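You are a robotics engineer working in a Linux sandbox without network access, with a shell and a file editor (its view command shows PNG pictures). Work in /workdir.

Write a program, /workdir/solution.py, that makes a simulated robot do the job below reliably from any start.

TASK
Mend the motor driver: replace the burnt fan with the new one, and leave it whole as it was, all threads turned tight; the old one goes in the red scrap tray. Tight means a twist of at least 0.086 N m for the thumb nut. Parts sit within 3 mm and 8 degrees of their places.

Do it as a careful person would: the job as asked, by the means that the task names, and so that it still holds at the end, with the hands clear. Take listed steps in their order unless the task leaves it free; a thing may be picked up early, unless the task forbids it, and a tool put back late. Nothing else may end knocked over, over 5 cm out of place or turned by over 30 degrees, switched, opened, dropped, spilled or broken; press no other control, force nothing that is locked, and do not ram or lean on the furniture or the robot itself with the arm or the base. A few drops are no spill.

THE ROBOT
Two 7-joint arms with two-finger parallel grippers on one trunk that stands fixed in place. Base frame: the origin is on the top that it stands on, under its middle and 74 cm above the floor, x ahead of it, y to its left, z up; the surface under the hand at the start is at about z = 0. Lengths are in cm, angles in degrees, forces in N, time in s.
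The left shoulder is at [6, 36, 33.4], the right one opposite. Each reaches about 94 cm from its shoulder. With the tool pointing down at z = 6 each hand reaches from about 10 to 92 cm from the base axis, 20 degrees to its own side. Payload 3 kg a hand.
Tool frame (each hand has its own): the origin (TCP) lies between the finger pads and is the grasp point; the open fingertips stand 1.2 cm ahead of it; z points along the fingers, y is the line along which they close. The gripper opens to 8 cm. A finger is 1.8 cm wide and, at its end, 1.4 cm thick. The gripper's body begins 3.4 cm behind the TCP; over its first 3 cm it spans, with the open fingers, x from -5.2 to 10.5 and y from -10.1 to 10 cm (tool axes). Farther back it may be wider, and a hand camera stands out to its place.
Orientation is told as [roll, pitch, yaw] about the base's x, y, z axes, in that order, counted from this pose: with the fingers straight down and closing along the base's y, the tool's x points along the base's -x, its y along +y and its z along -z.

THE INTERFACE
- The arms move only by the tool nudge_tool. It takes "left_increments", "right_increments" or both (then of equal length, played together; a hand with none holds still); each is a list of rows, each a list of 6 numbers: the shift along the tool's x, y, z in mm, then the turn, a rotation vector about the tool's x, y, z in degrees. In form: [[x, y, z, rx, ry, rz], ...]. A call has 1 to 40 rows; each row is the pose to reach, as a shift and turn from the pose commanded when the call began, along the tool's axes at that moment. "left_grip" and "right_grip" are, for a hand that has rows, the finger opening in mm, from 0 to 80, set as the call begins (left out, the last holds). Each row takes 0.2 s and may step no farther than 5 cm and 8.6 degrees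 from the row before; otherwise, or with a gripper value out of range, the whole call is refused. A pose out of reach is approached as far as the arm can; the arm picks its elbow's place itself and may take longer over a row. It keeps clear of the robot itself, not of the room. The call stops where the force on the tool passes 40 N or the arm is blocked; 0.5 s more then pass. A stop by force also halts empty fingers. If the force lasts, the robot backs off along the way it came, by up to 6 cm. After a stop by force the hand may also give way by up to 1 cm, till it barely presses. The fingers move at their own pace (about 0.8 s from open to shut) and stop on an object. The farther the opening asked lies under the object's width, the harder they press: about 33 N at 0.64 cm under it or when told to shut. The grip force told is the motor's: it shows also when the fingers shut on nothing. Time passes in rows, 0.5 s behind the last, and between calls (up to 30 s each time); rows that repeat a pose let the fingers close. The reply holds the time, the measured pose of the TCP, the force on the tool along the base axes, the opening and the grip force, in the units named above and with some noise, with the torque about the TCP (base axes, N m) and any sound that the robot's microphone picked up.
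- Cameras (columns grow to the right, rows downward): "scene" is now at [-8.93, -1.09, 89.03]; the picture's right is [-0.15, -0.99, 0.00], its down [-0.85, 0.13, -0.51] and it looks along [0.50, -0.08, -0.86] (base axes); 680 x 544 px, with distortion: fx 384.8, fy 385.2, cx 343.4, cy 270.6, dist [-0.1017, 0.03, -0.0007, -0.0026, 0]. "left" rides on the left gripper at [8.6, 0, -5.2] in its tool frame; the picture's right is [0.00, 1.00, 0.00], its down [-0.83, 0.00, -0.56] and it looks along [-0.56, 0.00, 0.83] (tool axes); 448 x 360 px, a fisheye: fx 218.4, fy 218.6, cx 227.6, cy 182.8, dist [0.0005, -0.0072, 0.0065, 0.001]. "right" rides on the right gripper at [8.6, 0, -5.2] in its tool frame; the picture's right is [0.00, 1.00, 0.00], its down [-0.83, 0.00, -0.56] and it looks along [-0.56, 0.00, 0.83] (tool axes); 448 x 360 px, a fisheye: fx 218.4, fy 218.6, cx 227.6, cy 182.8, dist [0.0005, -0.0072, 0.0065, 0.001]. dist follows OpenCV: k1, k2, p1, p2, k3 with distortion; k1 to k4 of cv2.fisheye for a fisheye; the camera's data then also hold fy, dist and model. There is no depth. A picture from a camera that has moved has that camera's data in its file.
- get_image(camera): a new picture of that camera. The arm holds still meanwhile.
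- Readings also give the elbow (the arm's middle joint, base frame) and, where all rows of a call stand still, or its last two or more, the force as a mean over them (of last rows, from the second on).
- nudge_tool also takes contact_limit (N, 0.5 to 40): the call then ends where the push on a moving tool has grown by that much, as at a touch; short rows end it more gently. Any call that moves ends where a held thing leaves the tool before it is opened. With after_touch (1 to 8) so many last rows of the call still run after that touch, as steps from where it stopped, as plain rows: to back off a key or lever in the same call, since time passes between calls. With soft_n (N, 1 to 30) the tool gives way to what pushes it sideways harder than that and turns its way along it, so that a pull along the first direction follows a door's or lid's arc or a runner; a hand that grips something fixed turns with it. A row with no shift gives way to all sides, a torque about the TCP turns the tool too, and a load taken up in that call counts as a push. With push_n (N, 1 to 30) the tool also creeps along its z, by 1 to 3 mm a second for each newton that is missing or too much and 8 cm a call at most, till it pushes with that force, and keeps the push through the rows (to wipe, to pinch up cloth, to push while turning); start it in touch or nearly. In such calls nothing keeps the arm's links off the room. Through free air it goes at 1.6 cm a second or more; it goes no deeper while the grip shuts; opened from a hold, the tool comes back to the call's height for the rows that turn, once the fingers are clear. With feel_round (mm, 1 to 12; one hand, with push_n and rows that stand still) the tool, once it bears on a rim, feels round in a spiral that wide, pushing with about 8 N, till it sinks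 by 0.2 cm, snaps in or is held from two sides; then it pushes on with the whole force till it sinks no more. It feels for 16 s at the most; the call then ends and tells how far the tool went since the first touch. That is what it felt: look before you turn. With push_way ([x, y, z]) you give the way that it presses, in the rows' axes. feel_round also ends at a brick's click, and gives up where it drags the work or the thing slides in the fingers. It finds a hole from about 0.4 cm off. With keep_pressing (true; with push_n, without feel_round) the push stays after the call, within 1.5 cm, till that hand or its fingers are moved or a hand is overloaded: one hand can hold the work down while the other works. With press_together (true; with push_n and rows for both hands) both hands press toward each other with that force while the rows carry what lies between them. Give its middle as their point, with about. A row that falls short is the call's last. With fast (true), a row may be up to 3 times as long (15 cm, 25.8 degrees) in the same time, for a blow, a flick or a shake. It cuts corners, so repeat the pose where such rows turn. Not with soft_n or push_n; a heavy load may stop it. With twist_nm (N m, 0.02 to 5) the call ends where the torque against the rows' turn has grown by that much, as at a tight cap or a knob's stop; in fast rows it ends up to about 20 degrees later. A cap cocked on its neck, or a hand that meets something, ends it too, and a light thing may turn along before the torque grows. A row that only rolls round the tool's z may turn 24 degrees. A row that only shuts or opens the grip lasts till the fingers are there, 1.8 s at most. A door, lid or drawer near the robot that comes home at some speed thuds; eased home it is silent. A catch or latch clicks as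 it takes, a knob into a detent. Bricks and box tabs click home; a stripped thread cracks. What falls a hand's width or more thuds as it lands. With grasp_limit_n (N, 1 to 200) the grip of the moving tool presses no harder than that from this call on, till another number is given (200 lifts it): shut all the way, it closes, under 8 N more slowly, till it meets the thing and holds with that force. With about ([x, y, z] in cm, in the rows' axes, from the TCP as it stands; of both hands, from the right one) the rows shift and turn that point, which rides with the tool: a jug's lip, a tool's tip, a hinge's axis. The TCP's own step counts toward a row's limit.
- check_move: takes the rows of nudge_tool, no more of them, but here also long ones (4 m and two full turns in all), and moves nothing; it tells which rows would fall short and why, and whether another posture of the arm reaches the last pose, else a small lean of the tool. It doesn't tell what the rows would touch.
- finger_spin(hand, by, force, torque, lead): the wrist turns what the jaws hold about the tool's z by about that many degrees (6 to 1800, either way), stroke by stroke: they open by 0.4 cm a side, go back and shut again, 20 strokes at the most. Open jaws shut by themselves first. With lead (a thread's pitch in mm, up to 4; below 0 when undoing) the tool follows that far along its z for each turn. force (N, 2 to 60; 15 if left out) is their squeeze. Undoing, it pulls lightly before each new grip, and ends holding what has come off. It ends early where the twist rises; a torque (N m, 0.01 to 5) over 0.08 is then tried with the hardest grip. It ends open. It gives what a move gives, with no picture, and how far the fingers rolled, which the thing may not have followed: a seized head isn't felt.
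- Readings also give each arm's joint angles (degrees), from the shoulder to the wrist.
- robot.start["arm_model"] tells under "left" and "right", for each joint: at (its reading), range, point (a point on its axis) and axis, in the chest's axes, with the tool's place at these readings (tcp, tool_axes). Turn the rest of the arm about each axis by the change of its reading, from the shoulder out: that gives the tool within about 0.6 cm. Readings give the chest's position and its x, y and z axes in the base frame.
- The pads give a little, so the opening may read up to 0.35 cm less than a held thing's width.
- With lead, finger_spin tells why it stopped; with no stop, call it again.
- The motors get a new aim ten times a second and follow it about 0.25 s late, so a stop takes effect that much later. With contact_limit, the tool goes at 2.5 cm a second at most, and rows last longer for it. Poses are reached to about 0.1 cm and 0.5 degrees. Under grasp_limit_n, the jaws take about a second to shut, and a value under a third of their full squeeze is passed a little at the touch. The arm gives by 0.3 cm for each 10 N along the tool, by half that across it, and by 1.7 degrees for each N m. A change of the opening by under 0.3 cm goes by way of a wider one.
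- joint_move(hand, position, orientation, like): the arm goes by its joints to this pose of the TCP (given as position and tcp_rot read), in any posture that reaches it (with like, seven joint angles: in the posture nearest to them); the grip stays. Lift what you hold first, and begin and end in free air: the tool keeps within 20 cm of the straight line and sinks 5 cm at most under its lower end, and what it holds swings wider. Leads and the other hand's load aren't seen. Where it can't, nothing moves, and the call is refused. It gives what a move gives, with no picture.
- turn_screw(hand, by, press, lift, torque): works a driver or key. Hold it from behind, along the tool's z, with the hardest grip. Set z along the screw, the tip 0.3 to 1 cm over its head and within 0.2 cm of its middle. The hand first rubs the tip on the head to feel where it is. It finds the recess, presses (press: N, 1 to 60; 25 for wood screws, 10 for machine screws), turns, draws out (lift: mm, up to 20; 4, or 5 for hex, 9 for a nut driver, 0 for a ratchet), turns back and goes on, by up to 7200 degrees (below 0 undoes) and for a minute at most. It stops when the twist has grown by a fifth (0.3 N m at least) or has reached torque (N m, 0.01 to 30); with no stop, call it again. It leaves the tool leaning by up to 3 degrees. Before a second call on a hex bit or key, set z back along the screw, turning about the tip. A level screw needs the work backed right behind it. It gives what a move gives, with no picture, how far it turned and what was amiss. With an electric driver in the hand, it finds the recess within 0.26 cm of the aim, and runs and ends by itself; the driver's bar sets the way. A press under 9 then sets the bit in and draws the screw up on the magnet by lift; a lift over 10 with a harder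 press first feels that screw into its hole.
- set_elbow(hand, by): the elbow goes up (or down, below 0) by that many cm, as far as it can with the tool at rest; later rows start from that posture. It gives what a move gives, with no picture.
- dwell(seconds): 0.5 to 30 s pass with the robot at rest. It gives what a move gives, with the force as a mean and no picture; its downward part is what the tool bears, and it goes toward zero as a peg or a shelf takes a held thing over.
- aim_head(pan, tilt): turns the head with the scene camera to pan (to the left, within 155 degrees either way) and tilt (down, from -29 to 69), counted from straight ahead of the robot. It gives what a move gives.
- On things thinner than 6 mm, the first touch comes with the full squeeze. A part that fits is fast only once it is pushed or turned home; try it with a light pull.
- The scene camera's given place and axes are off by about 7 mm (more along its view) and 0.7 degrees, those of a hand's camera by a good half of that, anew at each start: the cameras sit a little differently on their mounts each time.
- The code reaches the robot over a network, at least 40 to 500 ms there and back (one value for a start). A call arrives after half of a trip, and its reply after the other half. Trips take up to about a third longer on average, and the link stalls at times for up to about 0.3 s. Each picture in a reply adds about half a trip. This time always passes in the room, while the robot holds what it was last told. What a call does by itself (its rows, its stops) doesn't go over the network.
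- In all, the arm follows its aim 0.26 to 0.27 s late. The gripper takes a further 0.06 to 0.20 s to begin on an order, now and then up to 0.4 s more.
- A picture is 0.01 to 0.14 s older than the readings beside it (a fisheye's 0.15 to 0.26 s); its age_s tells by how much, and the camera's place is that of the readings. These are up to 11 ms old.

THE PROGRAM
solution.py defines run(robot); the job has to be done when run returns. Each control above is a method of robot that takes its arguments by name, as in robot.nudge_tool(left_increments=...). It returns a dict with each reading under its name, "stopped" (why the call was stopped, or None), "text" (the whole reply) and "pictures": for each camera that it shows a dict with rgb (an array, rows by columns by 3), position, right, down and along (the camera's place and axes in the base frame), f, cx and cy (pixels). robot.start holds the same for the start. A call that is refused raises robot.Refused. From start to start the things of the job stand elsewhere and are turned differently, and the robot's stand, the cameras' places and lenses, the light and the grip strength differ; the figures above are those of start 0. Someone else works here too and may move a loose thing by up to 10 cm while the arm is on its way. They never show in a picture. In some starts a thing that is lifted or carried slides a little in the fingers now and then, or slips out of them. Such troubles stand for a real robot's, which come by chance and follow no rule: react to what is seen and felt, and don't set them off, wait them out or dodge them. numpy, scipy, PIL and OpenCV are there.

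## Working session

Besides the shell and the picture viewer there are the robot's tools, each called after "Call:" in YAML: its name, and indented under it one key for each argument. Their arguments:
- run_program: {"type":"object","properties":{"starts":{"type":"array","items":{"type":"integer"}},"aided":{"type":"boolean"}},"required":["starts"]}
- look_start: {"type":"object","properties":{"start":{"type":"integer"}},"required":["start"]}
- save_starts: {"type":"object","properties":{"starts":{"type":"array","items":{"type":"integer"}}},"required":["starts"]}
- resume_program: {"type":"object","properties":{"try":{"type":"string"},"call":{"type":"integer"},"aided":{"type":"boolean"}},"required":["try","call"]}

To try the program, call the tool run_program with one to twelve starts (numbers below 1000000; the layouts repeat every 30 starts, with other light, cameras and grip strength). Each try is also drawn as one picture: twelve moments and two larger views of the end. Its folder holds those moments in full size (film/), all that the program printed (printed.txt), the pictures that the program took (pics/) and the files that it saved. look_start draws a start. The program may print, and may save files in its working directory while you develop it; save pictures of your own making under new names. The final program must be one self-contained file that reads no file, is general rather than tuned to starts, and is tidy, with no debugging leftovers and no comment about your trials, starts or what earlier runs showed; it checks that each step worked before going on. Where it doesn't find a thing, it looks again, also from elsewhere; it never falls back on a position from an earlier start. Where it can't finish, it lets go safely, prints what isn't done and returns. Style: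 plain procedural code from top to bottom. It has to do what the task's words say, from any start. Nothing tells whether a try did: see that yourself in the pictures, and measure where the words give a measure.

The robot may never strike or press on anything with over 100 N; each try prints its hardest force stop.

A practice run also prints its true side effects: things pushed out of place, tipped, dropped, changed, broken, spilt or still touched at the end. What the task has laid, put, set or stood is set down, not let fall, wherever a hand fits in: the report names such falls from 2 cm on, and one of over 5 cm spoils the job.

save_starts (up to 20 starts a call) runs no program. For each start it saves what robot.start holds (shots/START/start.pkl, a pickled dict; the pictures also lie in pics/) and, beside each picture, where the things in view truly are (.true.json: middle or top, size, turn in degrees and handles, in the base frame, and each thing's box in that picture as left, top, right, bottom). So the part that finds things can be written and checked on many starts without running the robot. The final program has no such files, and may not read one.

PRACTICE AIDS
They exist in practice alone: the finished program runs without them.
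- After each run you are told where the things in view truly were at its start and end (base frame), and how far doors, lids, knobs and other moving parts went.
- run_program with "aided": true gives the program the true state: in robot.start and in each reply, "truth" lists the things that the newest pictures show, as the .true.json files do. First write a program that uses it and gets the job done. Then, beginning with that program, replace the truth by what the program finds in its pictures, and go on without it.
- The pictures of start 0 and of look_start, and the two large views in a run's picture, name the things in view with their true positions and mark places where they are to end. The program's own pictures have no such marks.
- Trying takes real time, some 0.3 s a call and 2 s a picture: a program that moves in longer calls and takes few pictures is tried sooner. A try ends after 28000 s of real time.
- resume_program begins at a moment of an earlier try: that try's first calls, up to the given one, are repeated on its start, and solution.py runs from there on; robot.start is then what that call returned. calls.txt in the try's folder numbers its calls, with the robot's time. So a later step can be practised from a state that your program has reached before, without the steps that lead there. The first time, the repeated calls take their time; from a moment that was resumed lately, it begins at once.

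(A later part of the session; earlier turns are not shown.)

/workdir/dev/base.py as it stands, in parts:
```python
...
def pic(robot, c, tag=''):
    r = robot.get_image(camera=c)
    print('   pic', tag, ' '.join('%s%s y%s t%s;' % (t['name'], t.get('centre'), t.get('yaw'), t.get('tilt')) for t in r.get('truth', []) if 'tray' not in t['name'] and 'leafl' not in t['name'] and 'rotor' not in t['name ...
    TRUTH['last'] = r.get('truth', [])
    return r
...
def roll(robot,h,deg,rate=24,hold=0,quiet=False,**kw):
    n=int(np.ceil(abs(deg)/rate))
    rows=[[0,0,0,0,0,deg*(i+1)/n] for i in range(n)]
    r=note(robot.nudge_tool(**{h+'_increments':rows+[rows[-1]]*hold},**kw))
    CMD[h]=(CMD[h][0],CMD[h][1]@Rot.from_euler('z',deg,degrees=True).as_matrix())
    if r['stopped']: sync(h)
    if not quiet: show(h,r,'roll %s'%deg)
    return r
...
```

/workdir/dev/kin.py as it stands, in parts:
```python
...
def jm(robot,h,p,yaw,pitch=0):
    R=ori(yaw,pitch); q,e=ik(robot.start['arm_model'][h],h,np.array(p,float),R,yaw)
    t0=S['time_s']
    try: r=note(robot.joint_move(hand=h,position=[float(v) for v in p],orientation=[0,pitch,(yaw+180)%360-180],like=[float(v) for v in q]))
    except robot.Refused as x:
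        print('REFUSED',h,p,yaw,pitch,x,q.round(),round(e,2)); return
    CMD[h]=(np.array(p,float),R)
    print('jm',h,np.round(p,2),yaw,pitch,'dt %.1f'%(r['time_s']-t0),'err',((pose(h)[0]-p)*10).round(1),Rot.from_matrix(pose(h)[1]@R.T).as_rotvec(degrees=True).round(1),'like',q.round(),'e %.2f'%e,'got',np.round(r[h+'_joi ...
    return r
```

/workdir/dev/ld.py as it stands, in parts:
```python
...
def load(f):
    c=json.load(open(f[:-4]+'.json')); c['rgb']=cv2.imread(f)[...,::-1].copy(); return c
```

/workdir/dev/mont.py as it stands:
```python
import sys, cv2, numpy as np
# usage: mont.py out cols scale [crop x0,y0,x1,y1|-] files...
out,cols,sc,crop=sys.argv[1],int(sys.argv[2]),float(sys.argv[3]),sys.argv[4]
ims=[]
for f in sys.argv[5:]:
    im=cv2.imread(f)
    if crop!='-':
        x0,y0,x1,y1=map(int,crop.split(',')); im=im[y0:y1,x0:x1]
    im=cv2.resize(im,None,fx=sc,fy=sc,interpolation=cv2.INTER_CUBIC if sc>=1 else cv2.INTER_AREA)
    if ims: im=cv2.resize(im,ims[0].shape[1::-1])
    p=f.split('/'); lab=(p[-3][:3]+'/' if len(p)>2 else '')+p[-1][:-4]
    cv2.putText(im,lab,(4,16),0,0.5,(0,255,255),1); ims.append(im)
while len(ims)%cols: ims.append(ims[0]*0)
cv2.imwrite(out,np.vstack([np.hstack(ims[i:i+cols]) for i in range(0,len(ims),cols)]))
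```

View /tmp/a.png

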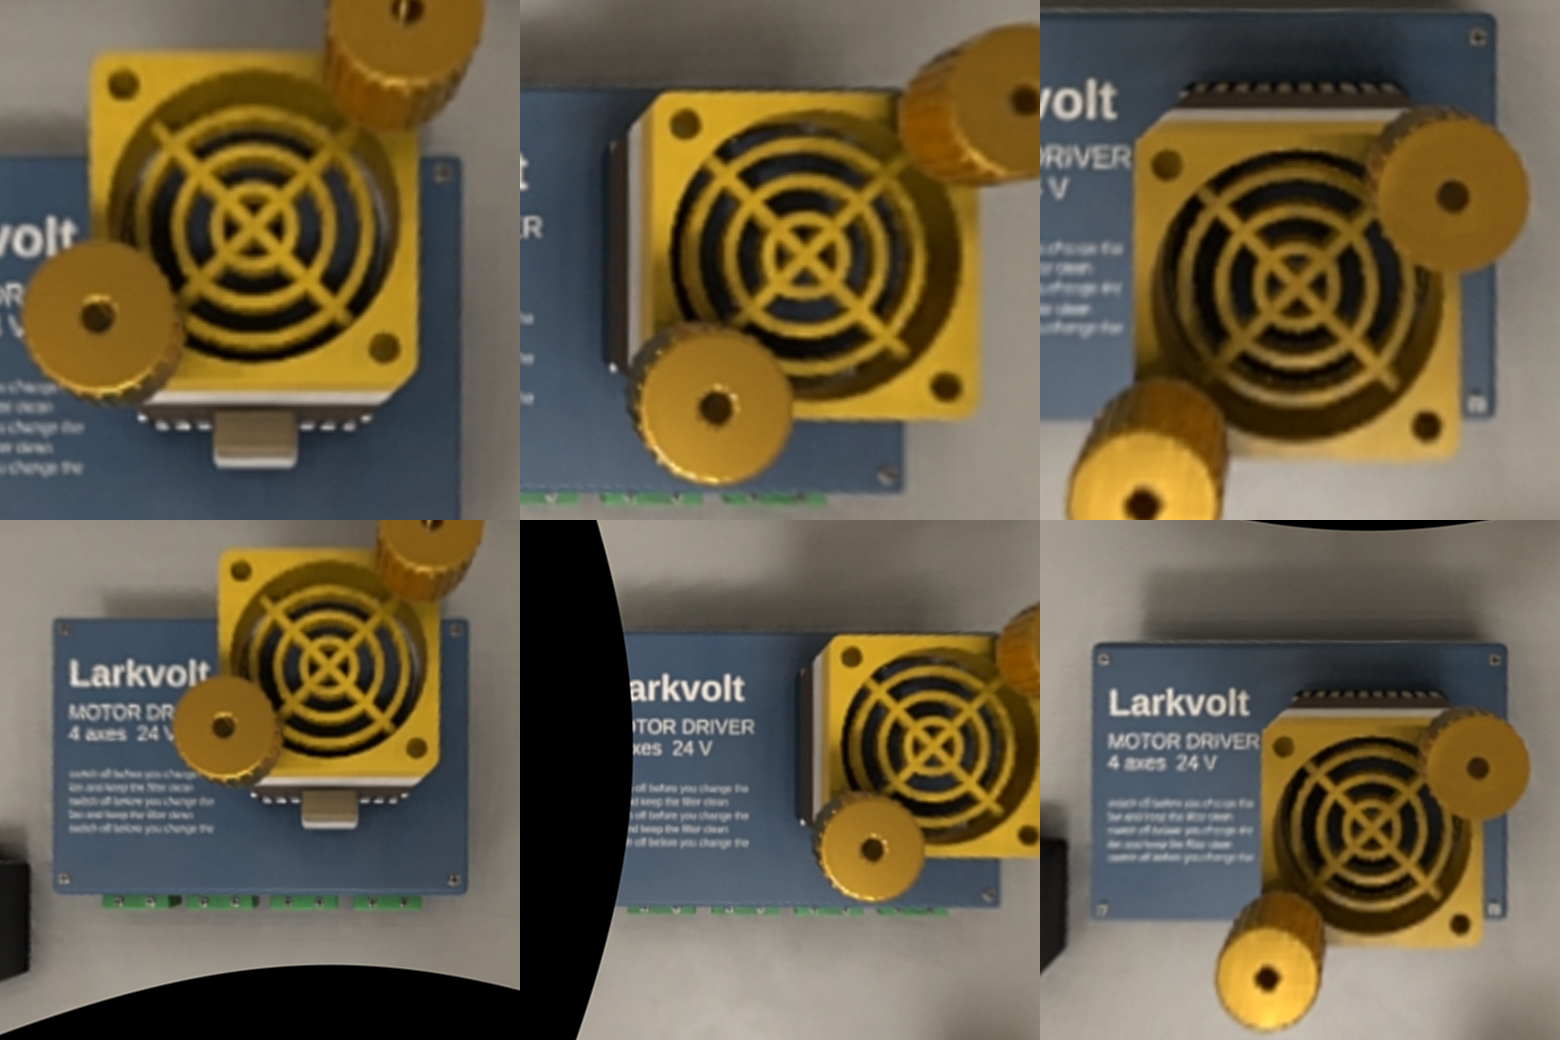

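```bash
cd /workdir; cat > dev/vis.py <<'E'
import cv2
import numpy as np
from numpy.linalg import inv, norm
from scipy.optimize import least_squares
from scipy.spatial.transform import Rotation

def frame(x=0.0, y=0.0, z=0.0, yaw=0.0, pitch=0.0, roll=0.0):
    pose = np.eye(4)
    pose[:3, :3] = Rotation.from_euler("ZYX", [yaw, pitch, roll], degrees=True).as_matrix()
    pose[:3, 3] = x, y, z
    return pose

def apply(pose, points):
    return np.asarray(points) @ pose[:3, :3].T + pose[:3, 3]

LIGHT = np.array([1, 1, 1]) / 3
YELLOW = np.array([0.5, 0.5, -1])
BLUE = np.array([-1, 0, 1])
RED = np.array([1, -1, 0])

def edges(xy, normals, z, colour, depth):
    n = len(xy)
    return np.c_[xy, np.full(n, z), normals, np.zeros(n), np.tile(colour, (n, 1)), np.full(n, depth)]

def circle(x, y, z, radius, count, colour, depth=0.0):
    angle = (np.arange(count) + 0.5) * 2 * np.pi / count
    out = np.c_[np.cos(angle), np.sin(angle)]
    return edges(out * radius + [x, y], out, z, colour, depth)

def rectangle(x, y, z, half_x, half_y, count, colour, depth=0.0):
    t = np.linspace(-0.85, 0.85, count)
    one = np.ones(count)
    xy = np.r_[np.c_[one, t], np.c_[-one, t], np.c_[t, one], np.c_[t, -one]] * [half_x, half_y]
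    return edges(xy + [x, y], np.repeat([[1, 0], [-1, 0], [0, 1], [0, -1]], count, 0), z, colour, depth)

def prepare(pic):
    rgb = pic["rgb"].astype(np.float32)
    high, low = rgb.max(2), rgb.min(2)
    grey = np.median(rgb[(high > 45) & (low > 0.7 * high)], axis=0)
    place = np.eye(4)
    place[:3] = np.c_[pic["right"], pic["down"], pic["along"], pic["position"]]
    place[:3, :3] = Rotation.from_matrix(place[:3, :3]).as_matrix()
    return dict(pic, image=rgb / grey, place=place, grey=grey)

def pixels(pic, points):
    x, y, z = np.moveaxis(points, -1, 0)
    k = pic["dist"]
    if pic["model"] == "fisheye":
        r = np.hypot(x, y) + 1e-9
        a = np.arctan2(r, z)
        s = a * (1 + a**2 * (k[0] + a**2 * (k[1] + a**2 * (k[2] + a**2 * k[3])))) / r
        u, v = x * s, y * s
    else:
        a, b = x / np.maximum(z, 1.0), y / np.maximum(z, 1.0)
        r = a * a + b * b
        s = 1 + r * (k[0] + r * (k[1] + r * k[4]))
        u = a * s + 2 * k[2] * a * b + k[3] * (r + 2 * a * a)
        v = b * s + 2 * k[3] * a * b + k[2] * (r + 2 * b * b)
    return np.stack([pic["f"] * u + pic["cx"], pic["fy"] * v + pic["cy"]], -1)

def colours(pic, uv):
    return cv2.remap(pic["image"], uv.astype(np.float32), None, cv2.INTER_LINEAR, borderValue=(np.nan,) * 3)

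def outline(shape, eye):
    points = np.broadcast_to(shape[:, :3], eye.shape[:-1] + (len(shape), 3)).copy()
    facing = ((eye[..., None, :] - points) * shape[:, 3:6]).sum(-1) > 0
    points[..., 2] -= facing * shape[:, 9]
    return points

def match(pic, shape, seen, reach):
    points = outline(shape, inv(seen)[:3, 3])
    uv = pixels(pic, apply(seen, points))
    along = pixels(pic, apply(seen, points + 0.01 * np.cross([0, 0, 1], shape[:, 3:6]))) - uv
    out = np.c_[-along[:, 1], along[:, 0]] / norm(along, axis=1)[:, None]
    steps = np.arange(-reach - 1, reach + 1.01, 0.5)
    profile = (colours(pic, uv[:, None] + out[:, None] * steps[:, None]) * shape[:, None, 6:9]).sum(2)
    fall = np.nan_to_num(profile[:, :-3] - profile[:, 3:])
    best = (fall * (1 - 0.3 * np.abs(steps[:-3] + 0.75) / reach)).argmax(1).clip(1, fall.shape[1] - 2)
    rows = np.arange(len(shape))
    a, b, c = fall[rows, best - 1], fall[rows, best], fall[rows, best + 1]
    bend = np.minimum(a - 2 * b + c, -1e-6)
    good = (b > 0.2) & (np.abs(a - c) < -2 * bend)
    shift = steps[best] + 0.75 + 0.25 * (a - c) / bend
    return points[good], (uv + out * shift[:, None])[good], out[good], np.minimum(b, 0.7)[good] / 0.7, rows[good]

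def misses(pic, found, seen):
    points, uv, out = found[:3]
    return ((uv - pixels(pic, apply(seen, points))) * out).sum(1)

def solve(pics, found, seen_at, start, spread):
    def residuals(x):
        return np.concatenate([misses(p, f, seen_at(x, p)) * f[3] for p, f in zip(pics, found)] + [0.3 * x / spread])
    return least_squares(residuals, start, loss="cauchy", f_scale=0.4, x_scale=spread, diff_step=None).x

def search(pic, shape, poses_xy, z, yaws, gap):
    view = inv(pic["place"])
    best = []
    for yaw in yaws:
        turn = frame(yaw=yaw)[:3, :3]
        spots = np.c_[poses_xy, np.full(len(poses_xy), z)]
        points = outline(shape, (pic["place"][:3, 3] - spots) @ turn)
        inner, outer = (colours(pic, pixels(pic, apply(view, (points + s * shape[:, 3:6]) @ turn.T + spots[:, None]))) for s in (-gap, gap))
        best.append(np.nan_to_num(((inner - outer) * shape[:, 6:9]).sum(2)).clip(-0.5, 1).mean(1))
    best = np.array(best)
    i, j = np.unravel_index(best.argmax(), best.shape)
    return frame(*poses_xy[j], z, yaws[i]), best[i, j]

def grid(x, y, half_x, half_y, step):
    return np.stack(np.meshgrid(np.arange(-half_x, half_x + 0.01, step) + x, np.arange(-half_y, half_y + 0.01, step) + y), -1).reshape(-1, 2)
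E
cat > dev/cal.py <<'E'
import sys; sys.path.insert(0,'dev')
from vis import *; from ld import *; from lay import lay
import time
def model(g):
    G={}
    r=rectangle(g['cx'],g['cy'],g['top'],g['hx'],g['hy'],24,BLUE/0.2)
    for i,n in enumerate(('back','front','left','right')): G[n]=r[i*24:i*24+24]
    G['ghole']=np.r_[circle(2,2,8.8,g['gh'],16,-LIGHT/0.35),circle(-2,-2,8.8,g['gh'],16,-LIGHT/0.35)]
    G['nhole']=np.r_[circle(-2,2,g['nz'],g['nh'],16,-LIGHT/0.3),circle(2,-2,g['nz'],g['nh'],16,-LIGHT/0.3)]
    o=rectangle(0,0,8.8,g['go'],g['go'],14,YELLOW/0.5,0.9); G['gout']=o[o[:,0]*o[:,1]>0]
    o=circle(0,0,8.8,g['op'],48,-LIGHT/0.3); G['open']=o[o[:,0]*o[:,1]>0]
    return G
g=dict(cx=-0.8,cy=2.5,top=3.5,hx=5,hy=7.5,gh=0.225,nh=0.2,nz=10.2,go=2.5,op=2.25)
def draw(pic,shape,seen,found,sc=3):
    im=cv2.resize(pic['rgb'][...,::-1],None,fx=sc,fy=sc,interpolation=cv2.INTER_CUBIC)
    for u in pixels(pic,apply(seen,outline(shape,inv(seen)[:3,3]))): cv2.circle(im,tuple(np.round((u+0.5)*sc-0.5).astype(int).tolist()),1,(0,0,255),-1)
    for u in found[1]: cv2.circle(im,tuple(np.round((u+0.5)*sc-0.5).astype(int).tolist()),1,(0,255,0),-1)
    return im
def calib(pics,shape,c):
    found=[]; 
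    for p in pics:
        T,sc=search(p,shape[::2],grid(*c,1.2,1.2,0.1),0,[0],0.12)
        at=lambda x,p: inv(p['place'])@T@frame(*x)
        x=np.zeros(4)
        for r in (6,4,2):
            f=match(p,shape,at(x,p),r); x=solve([p],[f],at,x,np.array([.5,.5,.5,2]))
        found.append(f)
    at=lambda x,p: inv(p['place']@frame(*x[3:]))@frame(c[0]+x[0],c[1]+x[1],0,x[2])
    sp=np.array([1,1,2,.4,.4,.4,.5,.5,.5]); x=solve(pics,found,at,np.zeros(9),sp)
    for r in (3,2,1.5):
        found=[match(p,shape,at(x,p),r) for p in pics]; x=solve(pics,found,at,x,sp)
    return x,found,at
if __name__=='__main__':
  for s in (2,7,10,24):
    for h in ('left','right'):
        pics=[prepare(load(f)) for f in sorted(glob.glob(f'runs/014_start{s}/pics/*{h}.png'))[1:]]
        G=model(g); shape=np.vstack(list(G.values())); lab=np.concatenate([[k]*len(v) for k,v in G.items()])
        t=time.time(); x,found,at=calib(pics,shape,lay(s)['stack'])
        m=np.concatenate([misses(p,f,at(x,p)) for p,f in zip(pics,found)]); l=np.concatenate([lab[f[4]] for f in found])
        print(s,h,x.round(3),'%.1fs'%(time.time()-t),pics[0]['grey'],' '.join('%s %.2f/%.2f(%d)'%(k,np.median(m[l==k]),m[l==k].std(),(l==k).sum()) for k in G))
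        if s==7 and h=='left': cv2.imwrite('/tmp/a.png',np.vstack([np.hstack([draw(pics[i],shape,at(x,pics[i]),found[i])[:850,250:1100] for i in r]) for r in ((1,2),(5,7))]))
E
python3 dev/cal.py
```

```text
2 left [ 0.02   0.079  0.167  0.012  0.148 -0.033  0.169  0.099 -0.35 ] 4.0s [95. 90. 85.] back -0.23/0.56(96) front -0.13/0.47(121) left -0.47/0.35(122) right -1.02/0.51(66) ghole -0.14/0.36(261) nhole -0.13/0.47(256) gout 0.06/0.32(212) open -0.33/0.33(197)
2 right [ 0.032  0.049  0.086  0.199  0.064  0.281  0.338 -0.138 -0.109] 3.0s [91. 90. 84.] back -0.40/0.80(87) front -0.14/0.43(141) left -0.31/0.50(149) right -0.60/0.60(114) ghole 0.23/0.29(285) nhole 0.28/0.41(277) gout -0.00/0.24(239) open -0.07/0.25(209)
7 left [ 0.059  0.07   0.21  -0.083 -0.483 -0.308 -0.176  0.364  0.173] 2.6s [139. 130. 118.] back -0.71/1.03(68) front -0.17/0.43(142) left -0.40/0.33(109) right -0.60/0.63(69) ghole 0.12/0.28(288) nhole 0.05/0.39(280) gout -0.10/0.28(243) open -0.16/0.25(208)
7 right [ 0.05   0.029  0.003  0.225 -0.111 -0.105 -0.194  0.183  0.171] 2.5s [162. 151. 136.] back -0.59/0.85(77) front -0.12/0.42(147) left -0.22/0.45(142) right -0.29/0.60(93) ghole 0.13/0.29(287) nhole 0.11/0.37(277) gout -0.01/0.25(242) open -0.14/0.24(211)
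10 left [ 0.044  0.045  0.315  0.112  0.176  0.416 -0.245  0.157  0.045] 4.0s [93. 87. 77.] back -0.36/0.74(97) front -0.21/0.39(135) left -0.00/0.43(141) right -0.38/0.67(90) ghole 0.17/0.27(285) nhole 0.18/0.39(276) gout -0.06/0.26(242) open -0.12/0.23(212)
10 right [ 0.042  0.016  0.113  0.003  0.026 -0.143 -0.21   0.086  0.027] 1.9s [114. 104.  91.] back -0.42/0.70(72) front -0.08/0.45(144) left 0.05/0.56(139) right -0.32/0.66(99) ghole 0.13/0.25(283) nhole 0.15/0.34(273) gout -0.12/0.27(235) open -0.15/0.25(211)
24 left [-0.027 -0.078 -0.061  0.048  0.003 -0.09   0.205  0.007 -0.56 ] 2.2s [103. 101.  88.] back -0.49/0.77(67) front -0.07/0.46(135) left -0.51/0.28(103) right -0.59/0.58(66) ghole -0.05/0.29(273) nhole -0.07/0.46(262) gout 0.03/0.31(231) open -0.25/0.27(194)
24 right [-0.032 -0.045  0.041 -0.335  0.16  -0.271 -0.001  0.443  0.327] 1.8s [87. 86. 74.] back -0.36/0.75(87) front -0.04/0.43(135) left -0.18/0.50(139) right -0.42/0.56(117) ghole 0.18/0.28(285) nhole 0.24/0.46(286) gout -0.06/0.25(236) open -0.10/0.25(213)
```

View /tmp/a.png

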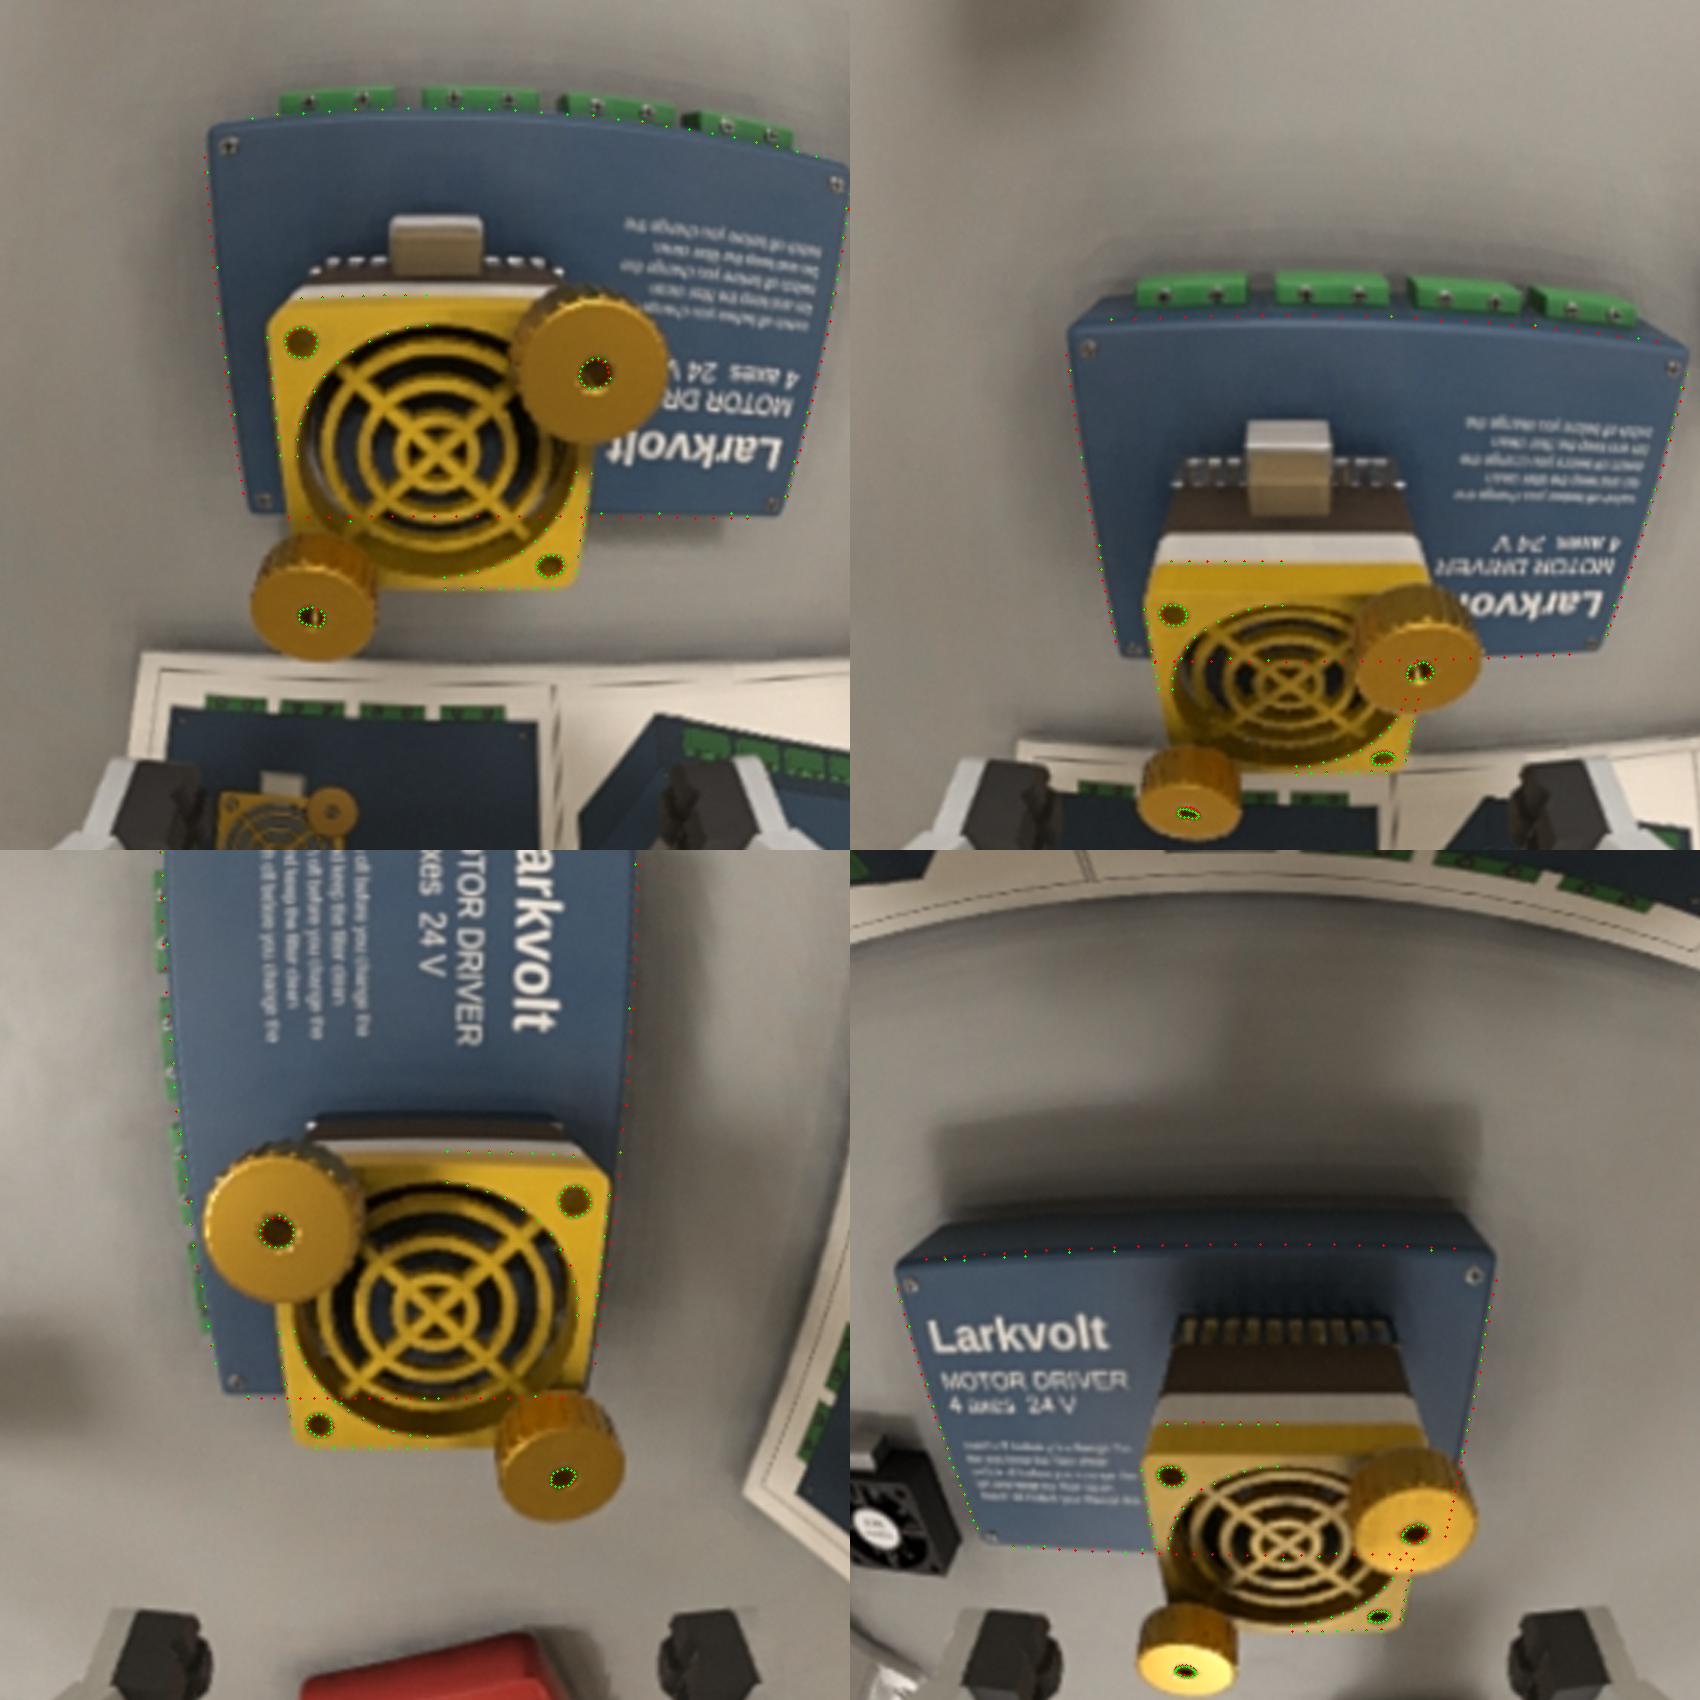

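```bash
cd /workdir; cat > dev/cal2.py <<'E'
import sys; sys.path.insert(0,'dev')
from cal import *
import cal
def model(g):
    G={}
    r=rectangle((g['b']+g['f'])/2,(g['l']+g['r'])/2,g['top'],(g['b']-g['f'])/2,(g['l']-g['r'])/2,24,BLUE/0.15)
    for i,n in enumerate(('back','front','left','right')): G[n]=r[i*24:i*24+24]
    G['screw']=np.vstack([circle(x,y,g['sz'],g['sr'],8,-BLUE/0.15) for x in (g['sf'],g['sb']) for y in (g['sl'],g['srr'])])
    G['ghole']=np.r_[circle(2,2,8.8,g['gh'],16,-LIGHT/0.35),circle(-2,-2,8.8,g['gh'],16,-LIGHT/0.35)]
    G['nhole']=np.r_[circle(-2,2,g['nz'],g['nh'],16,-LIGHT/0.3),circle(2,-2,g['nz'],g['nh'],16,-LIGHT/0.3)]
    o=rectangle(0,0,8.8,g['go'],g['go'],14,YELLOW/0.5,g['gd']); G['gout']=o[o[:,0]*o[:,1]>0]
    o=circle(0,0,8.8,g['op'],48,-LIGHT/0.3); G['open']=o[o[:,0]*o[:,1]>0]
    return G
g=dict(b=4.2,f=-5.8,l=10,r=-5,top=3.5,gh=0.225,nh=0.2,nz=10.2,go=2.5,op=2.25,gd=0.9,sz=3.5,sr=0.22,sf=-5.3,sb=3.7,sl=9.5,srr=-4.5)
K=list(g)
sets=[]
for s in (2,7,10,24):
    for h in ('left','right'):
        pics=[prepare(load(f)) for f in sorted(glob.glob(f'runs/014_start{s}/pics/*{h}.png'))[1:]]
        x,found,at=calib(pics,np.vstack(list(model(g).values())),lay(s)['stack']); sets.append([s,h,pics,x,at])
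sp=np.array([1,1,2,.4,.4,.4,.5,.5,.5])
for it in range(4):
    G=model(g); shape=np.vstack(list(G.values())); lab=np.concatenate([[k]*len(v) for k,v in G.items()])
    A=[];B=[];shs=[np.vstack(list(model({**g,k:g[k]+1e-3}).values())) for k in K]
    for n,(s,h,pics,x,at) in enumerate(sets):
        for p in pics:
            T=at(x,p); f=match(p,shape,T,2); m=misses(p,f,T); w=f[3]/np.sqrt(1+(m/0.4)**2)
            J=np.zeros((len(m),len(K)+9*len(sets)))
            for j,sh in enumerate(shs): J[:,j]=(misses(p,(outline(sh,inv(T)[:3,3])[f[4]],)+f[1:],T)-m)/1e-3
            for j in range(9): J[:,len(K)+9*n+j]=(misses(p,f,at(x+1e-3*np.eye(9)[j],p))-m)/1e-3
            A.append(np.clip(J,-100,100)*w[:,None]);B.append(-m*w)
    d=np.linalg.lstsq(np.vstack(A),np.concatenate(B),rcond=None)[0]
    for j,k in enumerate(K): g[k]+=d[j]
    for n in range(len(sets)): sets[n][3]=sets[n][3]+d[len(K)+9*n:][:9]
    print({k:round(float(v),3) for k,v in g.items()})
for s,h,pics,x,at in sets:
    found=[match(p,shape,at(x,p),1.5) for p in pics]
    m=np.concatenate([misses(p,f,at(x,p)) for p,f in zip(pics,found)]); l=np.concatenate([lab[f[4]] for f in found])
    print(s,h,x.round(3),' '.join('%s %.2f/%.2f(%d)'%(k,np.median(m[l==k]),m[l==k].std(),(l==k).sum()) for k in G))
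    out=[]
    for sub in (np.isin(lab,['back','front','left','right','screw']),np.isin(lab,['ghole','gout','open'])):
        o=[]
        for p in pics:
            T=at(x,p); a2=lambda y,p:T@frame(y[0],y[1],0,y[2]); y=np.zeros(3)
            for r in (3,1.5): y=solve([p],[match(p,shape[sub],a2(y,p),r)],a2,y,np.array([1,1,2.]))
            o.append(y*[10,10,1])
        print('    ',' '.join('%5.2f,%5.2f,%5.2f|'%tuple(v) for v in o))
E
python3 dev/cal2.py
```

```text
{'b': 4.178, 'f': -5.786, 'l': 9.975, 'r': -4.968, 'top': 3.485, 'gh': 0.23, 'nh': 0.204, 'nz': 10.198, 'go': 2.496, 'op': 2.24, 'gd': 0.867, 'sz': 3.537, 'sr': 0.2, 'sf': -5.244, 'sb': 3.661, 'sl': 9.449, 'srr': -4.456}
{'b': 4.161, 'f': -5.781, 'l': 9.963, 'r': -4.948, 'top': 3.471, 'gh': 0.231, 'nh': 0.206, 'nz': 10.198, 'go': 2.494, 'op': 2.236, 'gd': 0.859, 'sz': 3.551, 'sr': 0.191, 'sf': -5.21, 'sb': 3.643, 'sl': 9.429, 'srr': -4.437}
{'b': 4.149, 'f': -5.781, 'l': 9.958, 'r': -4.934, 'top': 3.457, 'gh': 0.232, 'nh': 0.207, 'nz': 10.198, 'go': 2.493, 'op': 2.235, 'gd': 0.857, 'sz': 3.558, 'sr': 0.187, 'sf': -5.191, 'sb': 3.634, 'sl': 9.421, 'srr': -4.426}
{'b': 4.14, 'f': -5.781, 'l': 9.954, 'r': -4.924, 'top': 3.447, 'gh': 0.232, 'nh': 0.207, 'nz': 10.198, 'go': 2.493, 'op': 2.234, 'gd': 0.855, 'sz': 3.563, 'sr': 0.184, 'sf': -5.179, 'sb': 3.629, 'sl': 9.416, 'srr': -4.421}
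2 left [ 0.022  0.081  0.112  0.026  0.145  0.007  0.139  0.038 -0.341] back 0.01/0.52(119) front 0.02/0.47(142) left -0.16/0.31(156) right -0.27/0.42(116) screw -0.02/0.41(183) ghole -0.22/0.25(254) nhole -0.22/0.39(260) gout 0.03/0.30(224) open -0.21/0.28(202)
     -0.38, 0.08,-0.01| -0.15, 0.04, 0.00|  0.04, 0.22, 0.04|  0.06, 0.09, 0.01| -0.01,-0.56, 0.07|  0.03, 0.30,-0.06|  0.06, 0.10,-0.04| -0.10,-0.08, 0.05| -0.35, 0.15,-0.14|
     -0.07,-0.06, 0.27|  0.02,-0.05, 0.04|  0.10, 0.05, 0.13|  0.11,-0.01,-0.06| -0.09,-0.43, 0.04| -0.00, 0.04,-0.26|  0.04,-0.05, 0.09|  0.28,-0.02, 0.37| -0.13, 0.17, 0.70|
2 right [ 0.033  0.047  0.106  0.223  0.059  0.322  0.26  -0.274 -0.123] back -0.28/0.52(105) front -0.14/0.42(154) left -0.16/0.44(181) right -0.16/0.39(171) screw -0.02/0.41(228) ghole 0.13/0.22(288) nhole 0.13/0.36(279) gout -0.01/0.23(242) open 0.05/0.21(210)
     -0.11, 0.05, 0.01|  0.11, 0.18, 0.09| -0.16, 0.08, 0.03|  0.14,-0.20, 0.14|  0.15,-0.12,-0.15| -0.02, 0.08, 0.08|  0.22,-0.06, 0.01| -0.30,-0.29, 0.19| -0.14, 0.06, 0.03|
      0.02,-0.07, 0.01| -0.02, 0.02,-0.01| -0.05,-0.00,-0.11| -0.02,-0.10,-0.06|  0.04, 0.15,-0.04| -0.13, 0.08,-0.14|  0.06,-0.00,-0.08|  0.17,-0.03,-0.04|  0.02, 0.02,-0.07|
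7 left [ 0.059  0.072  0.224 -0.084 -0.485 -0.274 -0.185  0.374  0.163] back -0.38/0.81(89) front -0.03/0.42(154) left -0.14/0.35(159) right -0.24/0.37(113) screw -0.02/0.41(207) ghole -0.00/0.23(287) nhole -0.06/0.33(282) gout -0.07/0.23(248) open -0.04/0.22(209)
     -0.01, 0.04, 0.18| -0.01, 0.22, 0.02|  0.00, 0.09, 0.09|  0.13, 0.07, 0.09| -0.04,-0.28,-0.02| -0.04, 0.58, 0.17|  0.51, 0.17,-0.01| -0.21, 0.02, 0.04| -0.16, 0.16, 0.02|
     -0.07, 0.11, 0.12|  0.06, 0.07,-0.03|  0.07,-0.08, 0.01|  0.01,-0.09,-0.09| -0.06, 0.05,-0.11| -0.07,-0.04,-0.13| -0.00, 0.04,-0.11| -0.01,-0.16,-0.01|  0.09, 0.04, 0.16|
7 right [ 0.051  0.029  0.023  0.231 -0.112 -0.069 -0.206  0.143  0.178] back -0.23/0.76(95) front 0.01/0.42(152) left -0.03/0.47(152) right -0.21/0.67(119) screw -0.14/0.47(212) ghole 0.01/0.26(287) nhole -0.02/0.34(284) gout 0.01/0.23(245) open 0.02/0.26(212)
      0.02, 0.06, 0.28|  0.09, 0.44,-0.01| -0.74, 0.33, 0.07| -0.04,-0.26, 0.16| -0.01,-0.13, 0.05|  0.43, 0.22, 0.14|  0.20,-0.06, 0.22| -0.16, 0.12, 0.16| -0.51,-0.25, 0.05|
     -0.00, 0.02, 0.05|  0.15,-0.05, 0.01| -0.26,-0.11,-0.12| -0.10, 0.11,-0.16| -0.11, 0.03,-0.06|  0.14,-0.01,-0.12| -0.01,-0.13,-0.11|  0.03,-0.01, 0.02| -0.03, 0.10, 0.00|
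10 left [ 0.046  0.047  0.333  0.112  0.168  0.449 -0.252  0.157  0.009] back -0.12/0.76(127) front -0.06/0.43(128) left 0.07/0.55(113) right -0.64/0.63(101) screw -0.14/0.57(208) ghole 0.06/0.23(287) nhole 0.04/0.38(283) gout -0.00/0.27(246) open 0.05/0.24(212)
     -0.03, 0.16, 0.24|  0.14, 0.53, 0.17| -1.10, 0.51, 0.14|  0.23, 0.23, 0.30|  0.28,-0.61, 0.13|  0.13, 0.56,-0.03|  0.16, 0.51,-0.06| -0.01, 0.53, 0.07| -0.63, 0.49, 0.05|
      0.01,-0.07, 0.10| -0.01,-0.04,-0.00| -0.07, 0.05,-0.16|  0.09,-0.10, 0.01|  0.00,-0.01,-0.13|  0.03,-0.02,-0.17| -0.20,-0.09, 0.03|  0.14, 0.11,-0.02| -0.09, 0.04, 0.03|
10 right [ 0.042  0.015  0.104  0.006  0.012 -0.115 -0.22   0.067 -0.035] back -0.25/0.72(91) front -0.02/0.46(134) left 0.01/0.68(108) right -0.34/0.77(134) screw -0.10/0.57(209) ghole 0.01/0.22(288) nhole 0.03/0.32(283) gout -0.03/0.24(239) open 0.03/0.24(211)
      0.03, 0.29,-0.00| -0.03, 0.19,-0.03| -0.25, 0.31, 0.31|  0.17,-0.03, 0.10|  0.09,-0.59, 0.05|  0.31, 0.14, 0.08|  0.49,-0.04, 0.12| -0.16,-0.44, 0.29| -0.24,-0.23, 0.22|
      0.17, 0.00, 0.03|  0.03,-0.13, 0.03| -0.01,-0.06,-0.05|  0.09,-0.00,-0.08| -0.12,-0.00,-0.01| -0.07,-0.08,-0.08| -0.07, 0.08, 0.02| -0.02, 0.05,-0.09|  0.22, 0.02, 0.27|
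24 left [-0.028 -0.077 -0.055  0.053 -0.005 -0.06   0.15  -0.012 -0.584] back -0.28/0.60(83) front 0.05/0.48(158) left -0.26/0.30(153) right -0.27/0.41(117) screw 0.08/0.37(200) ghole -0.19/0.24(276) nhole -0.17/0.38(266) gout 0.06/0.27(240) open -0.13/0.28(209)
     -0.09,-0.02, 0.07| -0.07,-0.01,-0.03| -0.32,-0.04,-0.02| -0.02, 0.15, 0.08| -0.06,-0.25,-0.04| -0.18,-0.58,-0.17|  0.41,-0.15, 0.09| -0.38,-0.12, 0.04| -0.27, 0.06, 0.07|
      0.02,-0.04, 0.21|  0.00, 0.05, 0.02| -0.06, 0.04,-0.11|  0.10, 0.03,-0.03|  0.06,-0.28,-0.02| -0.05,-0.08,-0.07|  0.22,-0.05,-0.05|  0.07, 0.00, 0.07| -0.02,-0.09, 0.35|
24 right [-0.031 -0.046  0.014 -0.329  0.148 -0.239 -0.011  0.415  0.272] back -0.42/0.69(95) front 0.01/0.43(137) left -0.04/0.58(133) right -0.23/0.53(136) screw -0.08/0.47(209) ghole 0.07/0.24(284) nhole 0.10/0.43(285) gout -0.04/0.26(242) open 0.07/0.24(212)
     -0.03,-0.09,-0.01| -0.02, 0.17, 0.05| -1.02, 0.39, 0.13| -0.00,-0.40,-0.05| -0.05, 0.07,-0.02| -0.07, 0.28, 0.17|  0.36,-0.01, 0.11| -0.17,-0.27,-0.08| -0.47,-0.54, 0.19|
     -0.01,-0.14, 0.05| -0.01, 0.05,-0.03| -0.23,-0.00,-0.09|  0.13,-0.12,-0.01| -0.10, 0.26,-0.12|  0.03,-0.05,-0.07|  0.11,-0.01,-0.01|  0.03, 0.09,-0.03| -0.05,-0.06, 0.16|
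```

```bash
cd /workdir; ls runs/009_start0/pics runs/010_start0/pics | grep png | tr '\n' ' '; python3 dev/mont.py /tmp/a.png 4 2.0 128,120,328,320 runs/008_start0/pics/{085,111,118,138,059,066}_left.png runs/007_start0/pics/033_left.png runs/009_start0/pics/{168,174,182,237}_left.png $(ls runs/010_start0/pics/*left.png | head -9)
```

```text
168_left.png 174_left.png 182_left.png 215_left.png 218_left.png 220_left.png 225_left.png 227_left.png 231_left.png 234_left.png 237_left.png 240_left.png 174_left.png 178_left.png 181_left.png 186_left.png 196_left.png 200_left.png 203_left.png 206_left.png 216_left.png 221_left.png 224_left.png 228_left.png 238_left.png 259_left.png 261_left.png 263_left.png 
```

View /tmp/a.png

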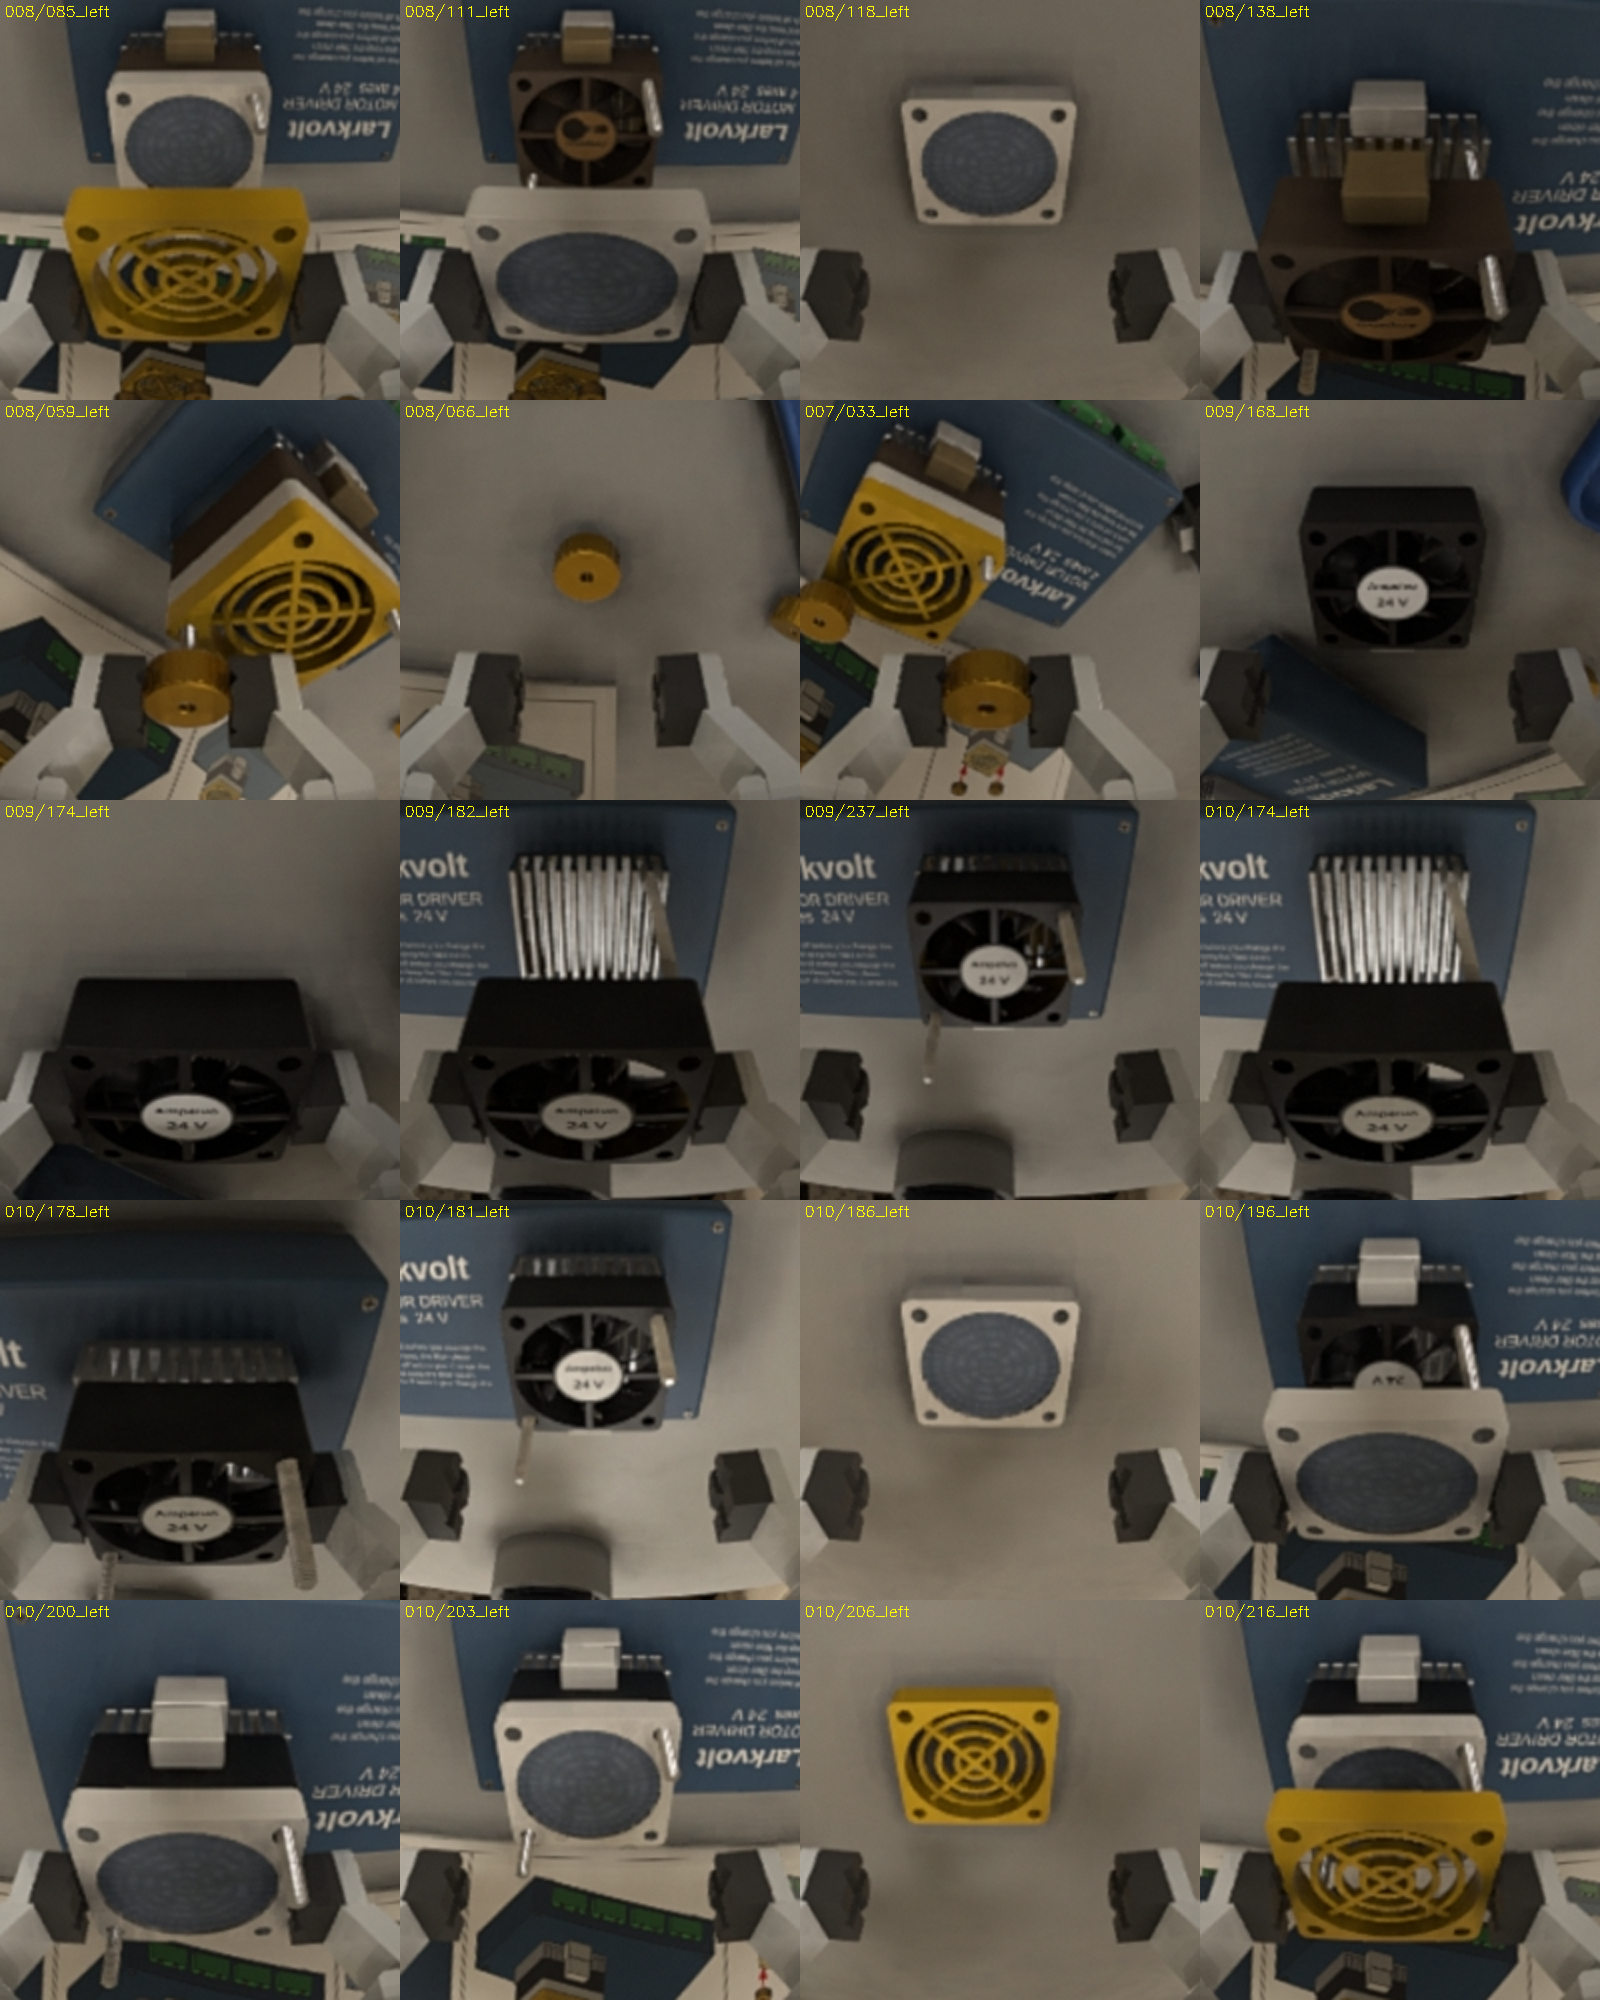

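```bash
cd /workdir; cat > dev/t1.py <<'E'
import sys; sys.path.insert(0,'dev')
from cal import *
ims=[]
for s in (2,7,10,24):
    T=lay(s); p=prepare(load(f'runs/014_start{s}/pics/006_scene.png')); l=T['motor driver leaflet']
    P=frame(*l['centre'][:2],0,l['yaw']+90)
    im=cv2.resize(p['rgb'][...,::-1],None,fx=3,fy=3,interpolation=cv2.INTER_CUBIC)
    def poly(pts,col):
        pts=np.array(pts,float); q=np.vstack([np.linspace(a,b,10) for a,b in zip(pts,np.roll(pts,-1,0))])
        u=pixels(p,apply(inv(p['place']),q)); cv2.polylines(im,[np.round((u+.5)*3).astype(np.int32)],True,col,1)
    poly(apply(P,[[-9.65,-21,0],[-9.65,21,0],[4,21,26.5],[4,-21,26.5]]),(0,0,255))
    r=T['red scrap tray']; poly(apply(frame(*r['top'][:2],3,r['yaw']),[[-7,-6.25,0],[7,-6.25,0],[7,6.25,0],[-7,6.25,0]]),(0,255,0))
    poly(apply(frame(*T['stack'],3.55),[[-5.8,-5,0],[4.2,-5,0],[4.2,10,0],[-5.8,10,0]]),(0,255,0))
    u=pixels(p,apply(inv(p['place']),np.array([[38,0,5.]])))[0]*3
    ims.append(im[int(u[1])-380:int(u[1])+380,int(u[0])-420:int(u[0])+420])
cv2.imwrite('/tmp/a.png',np.vstack([np.hstack(ims[:2]),np.hstack(ims[2:])]))
E
python3 dev/t1.py
```

```text
(no output)
```

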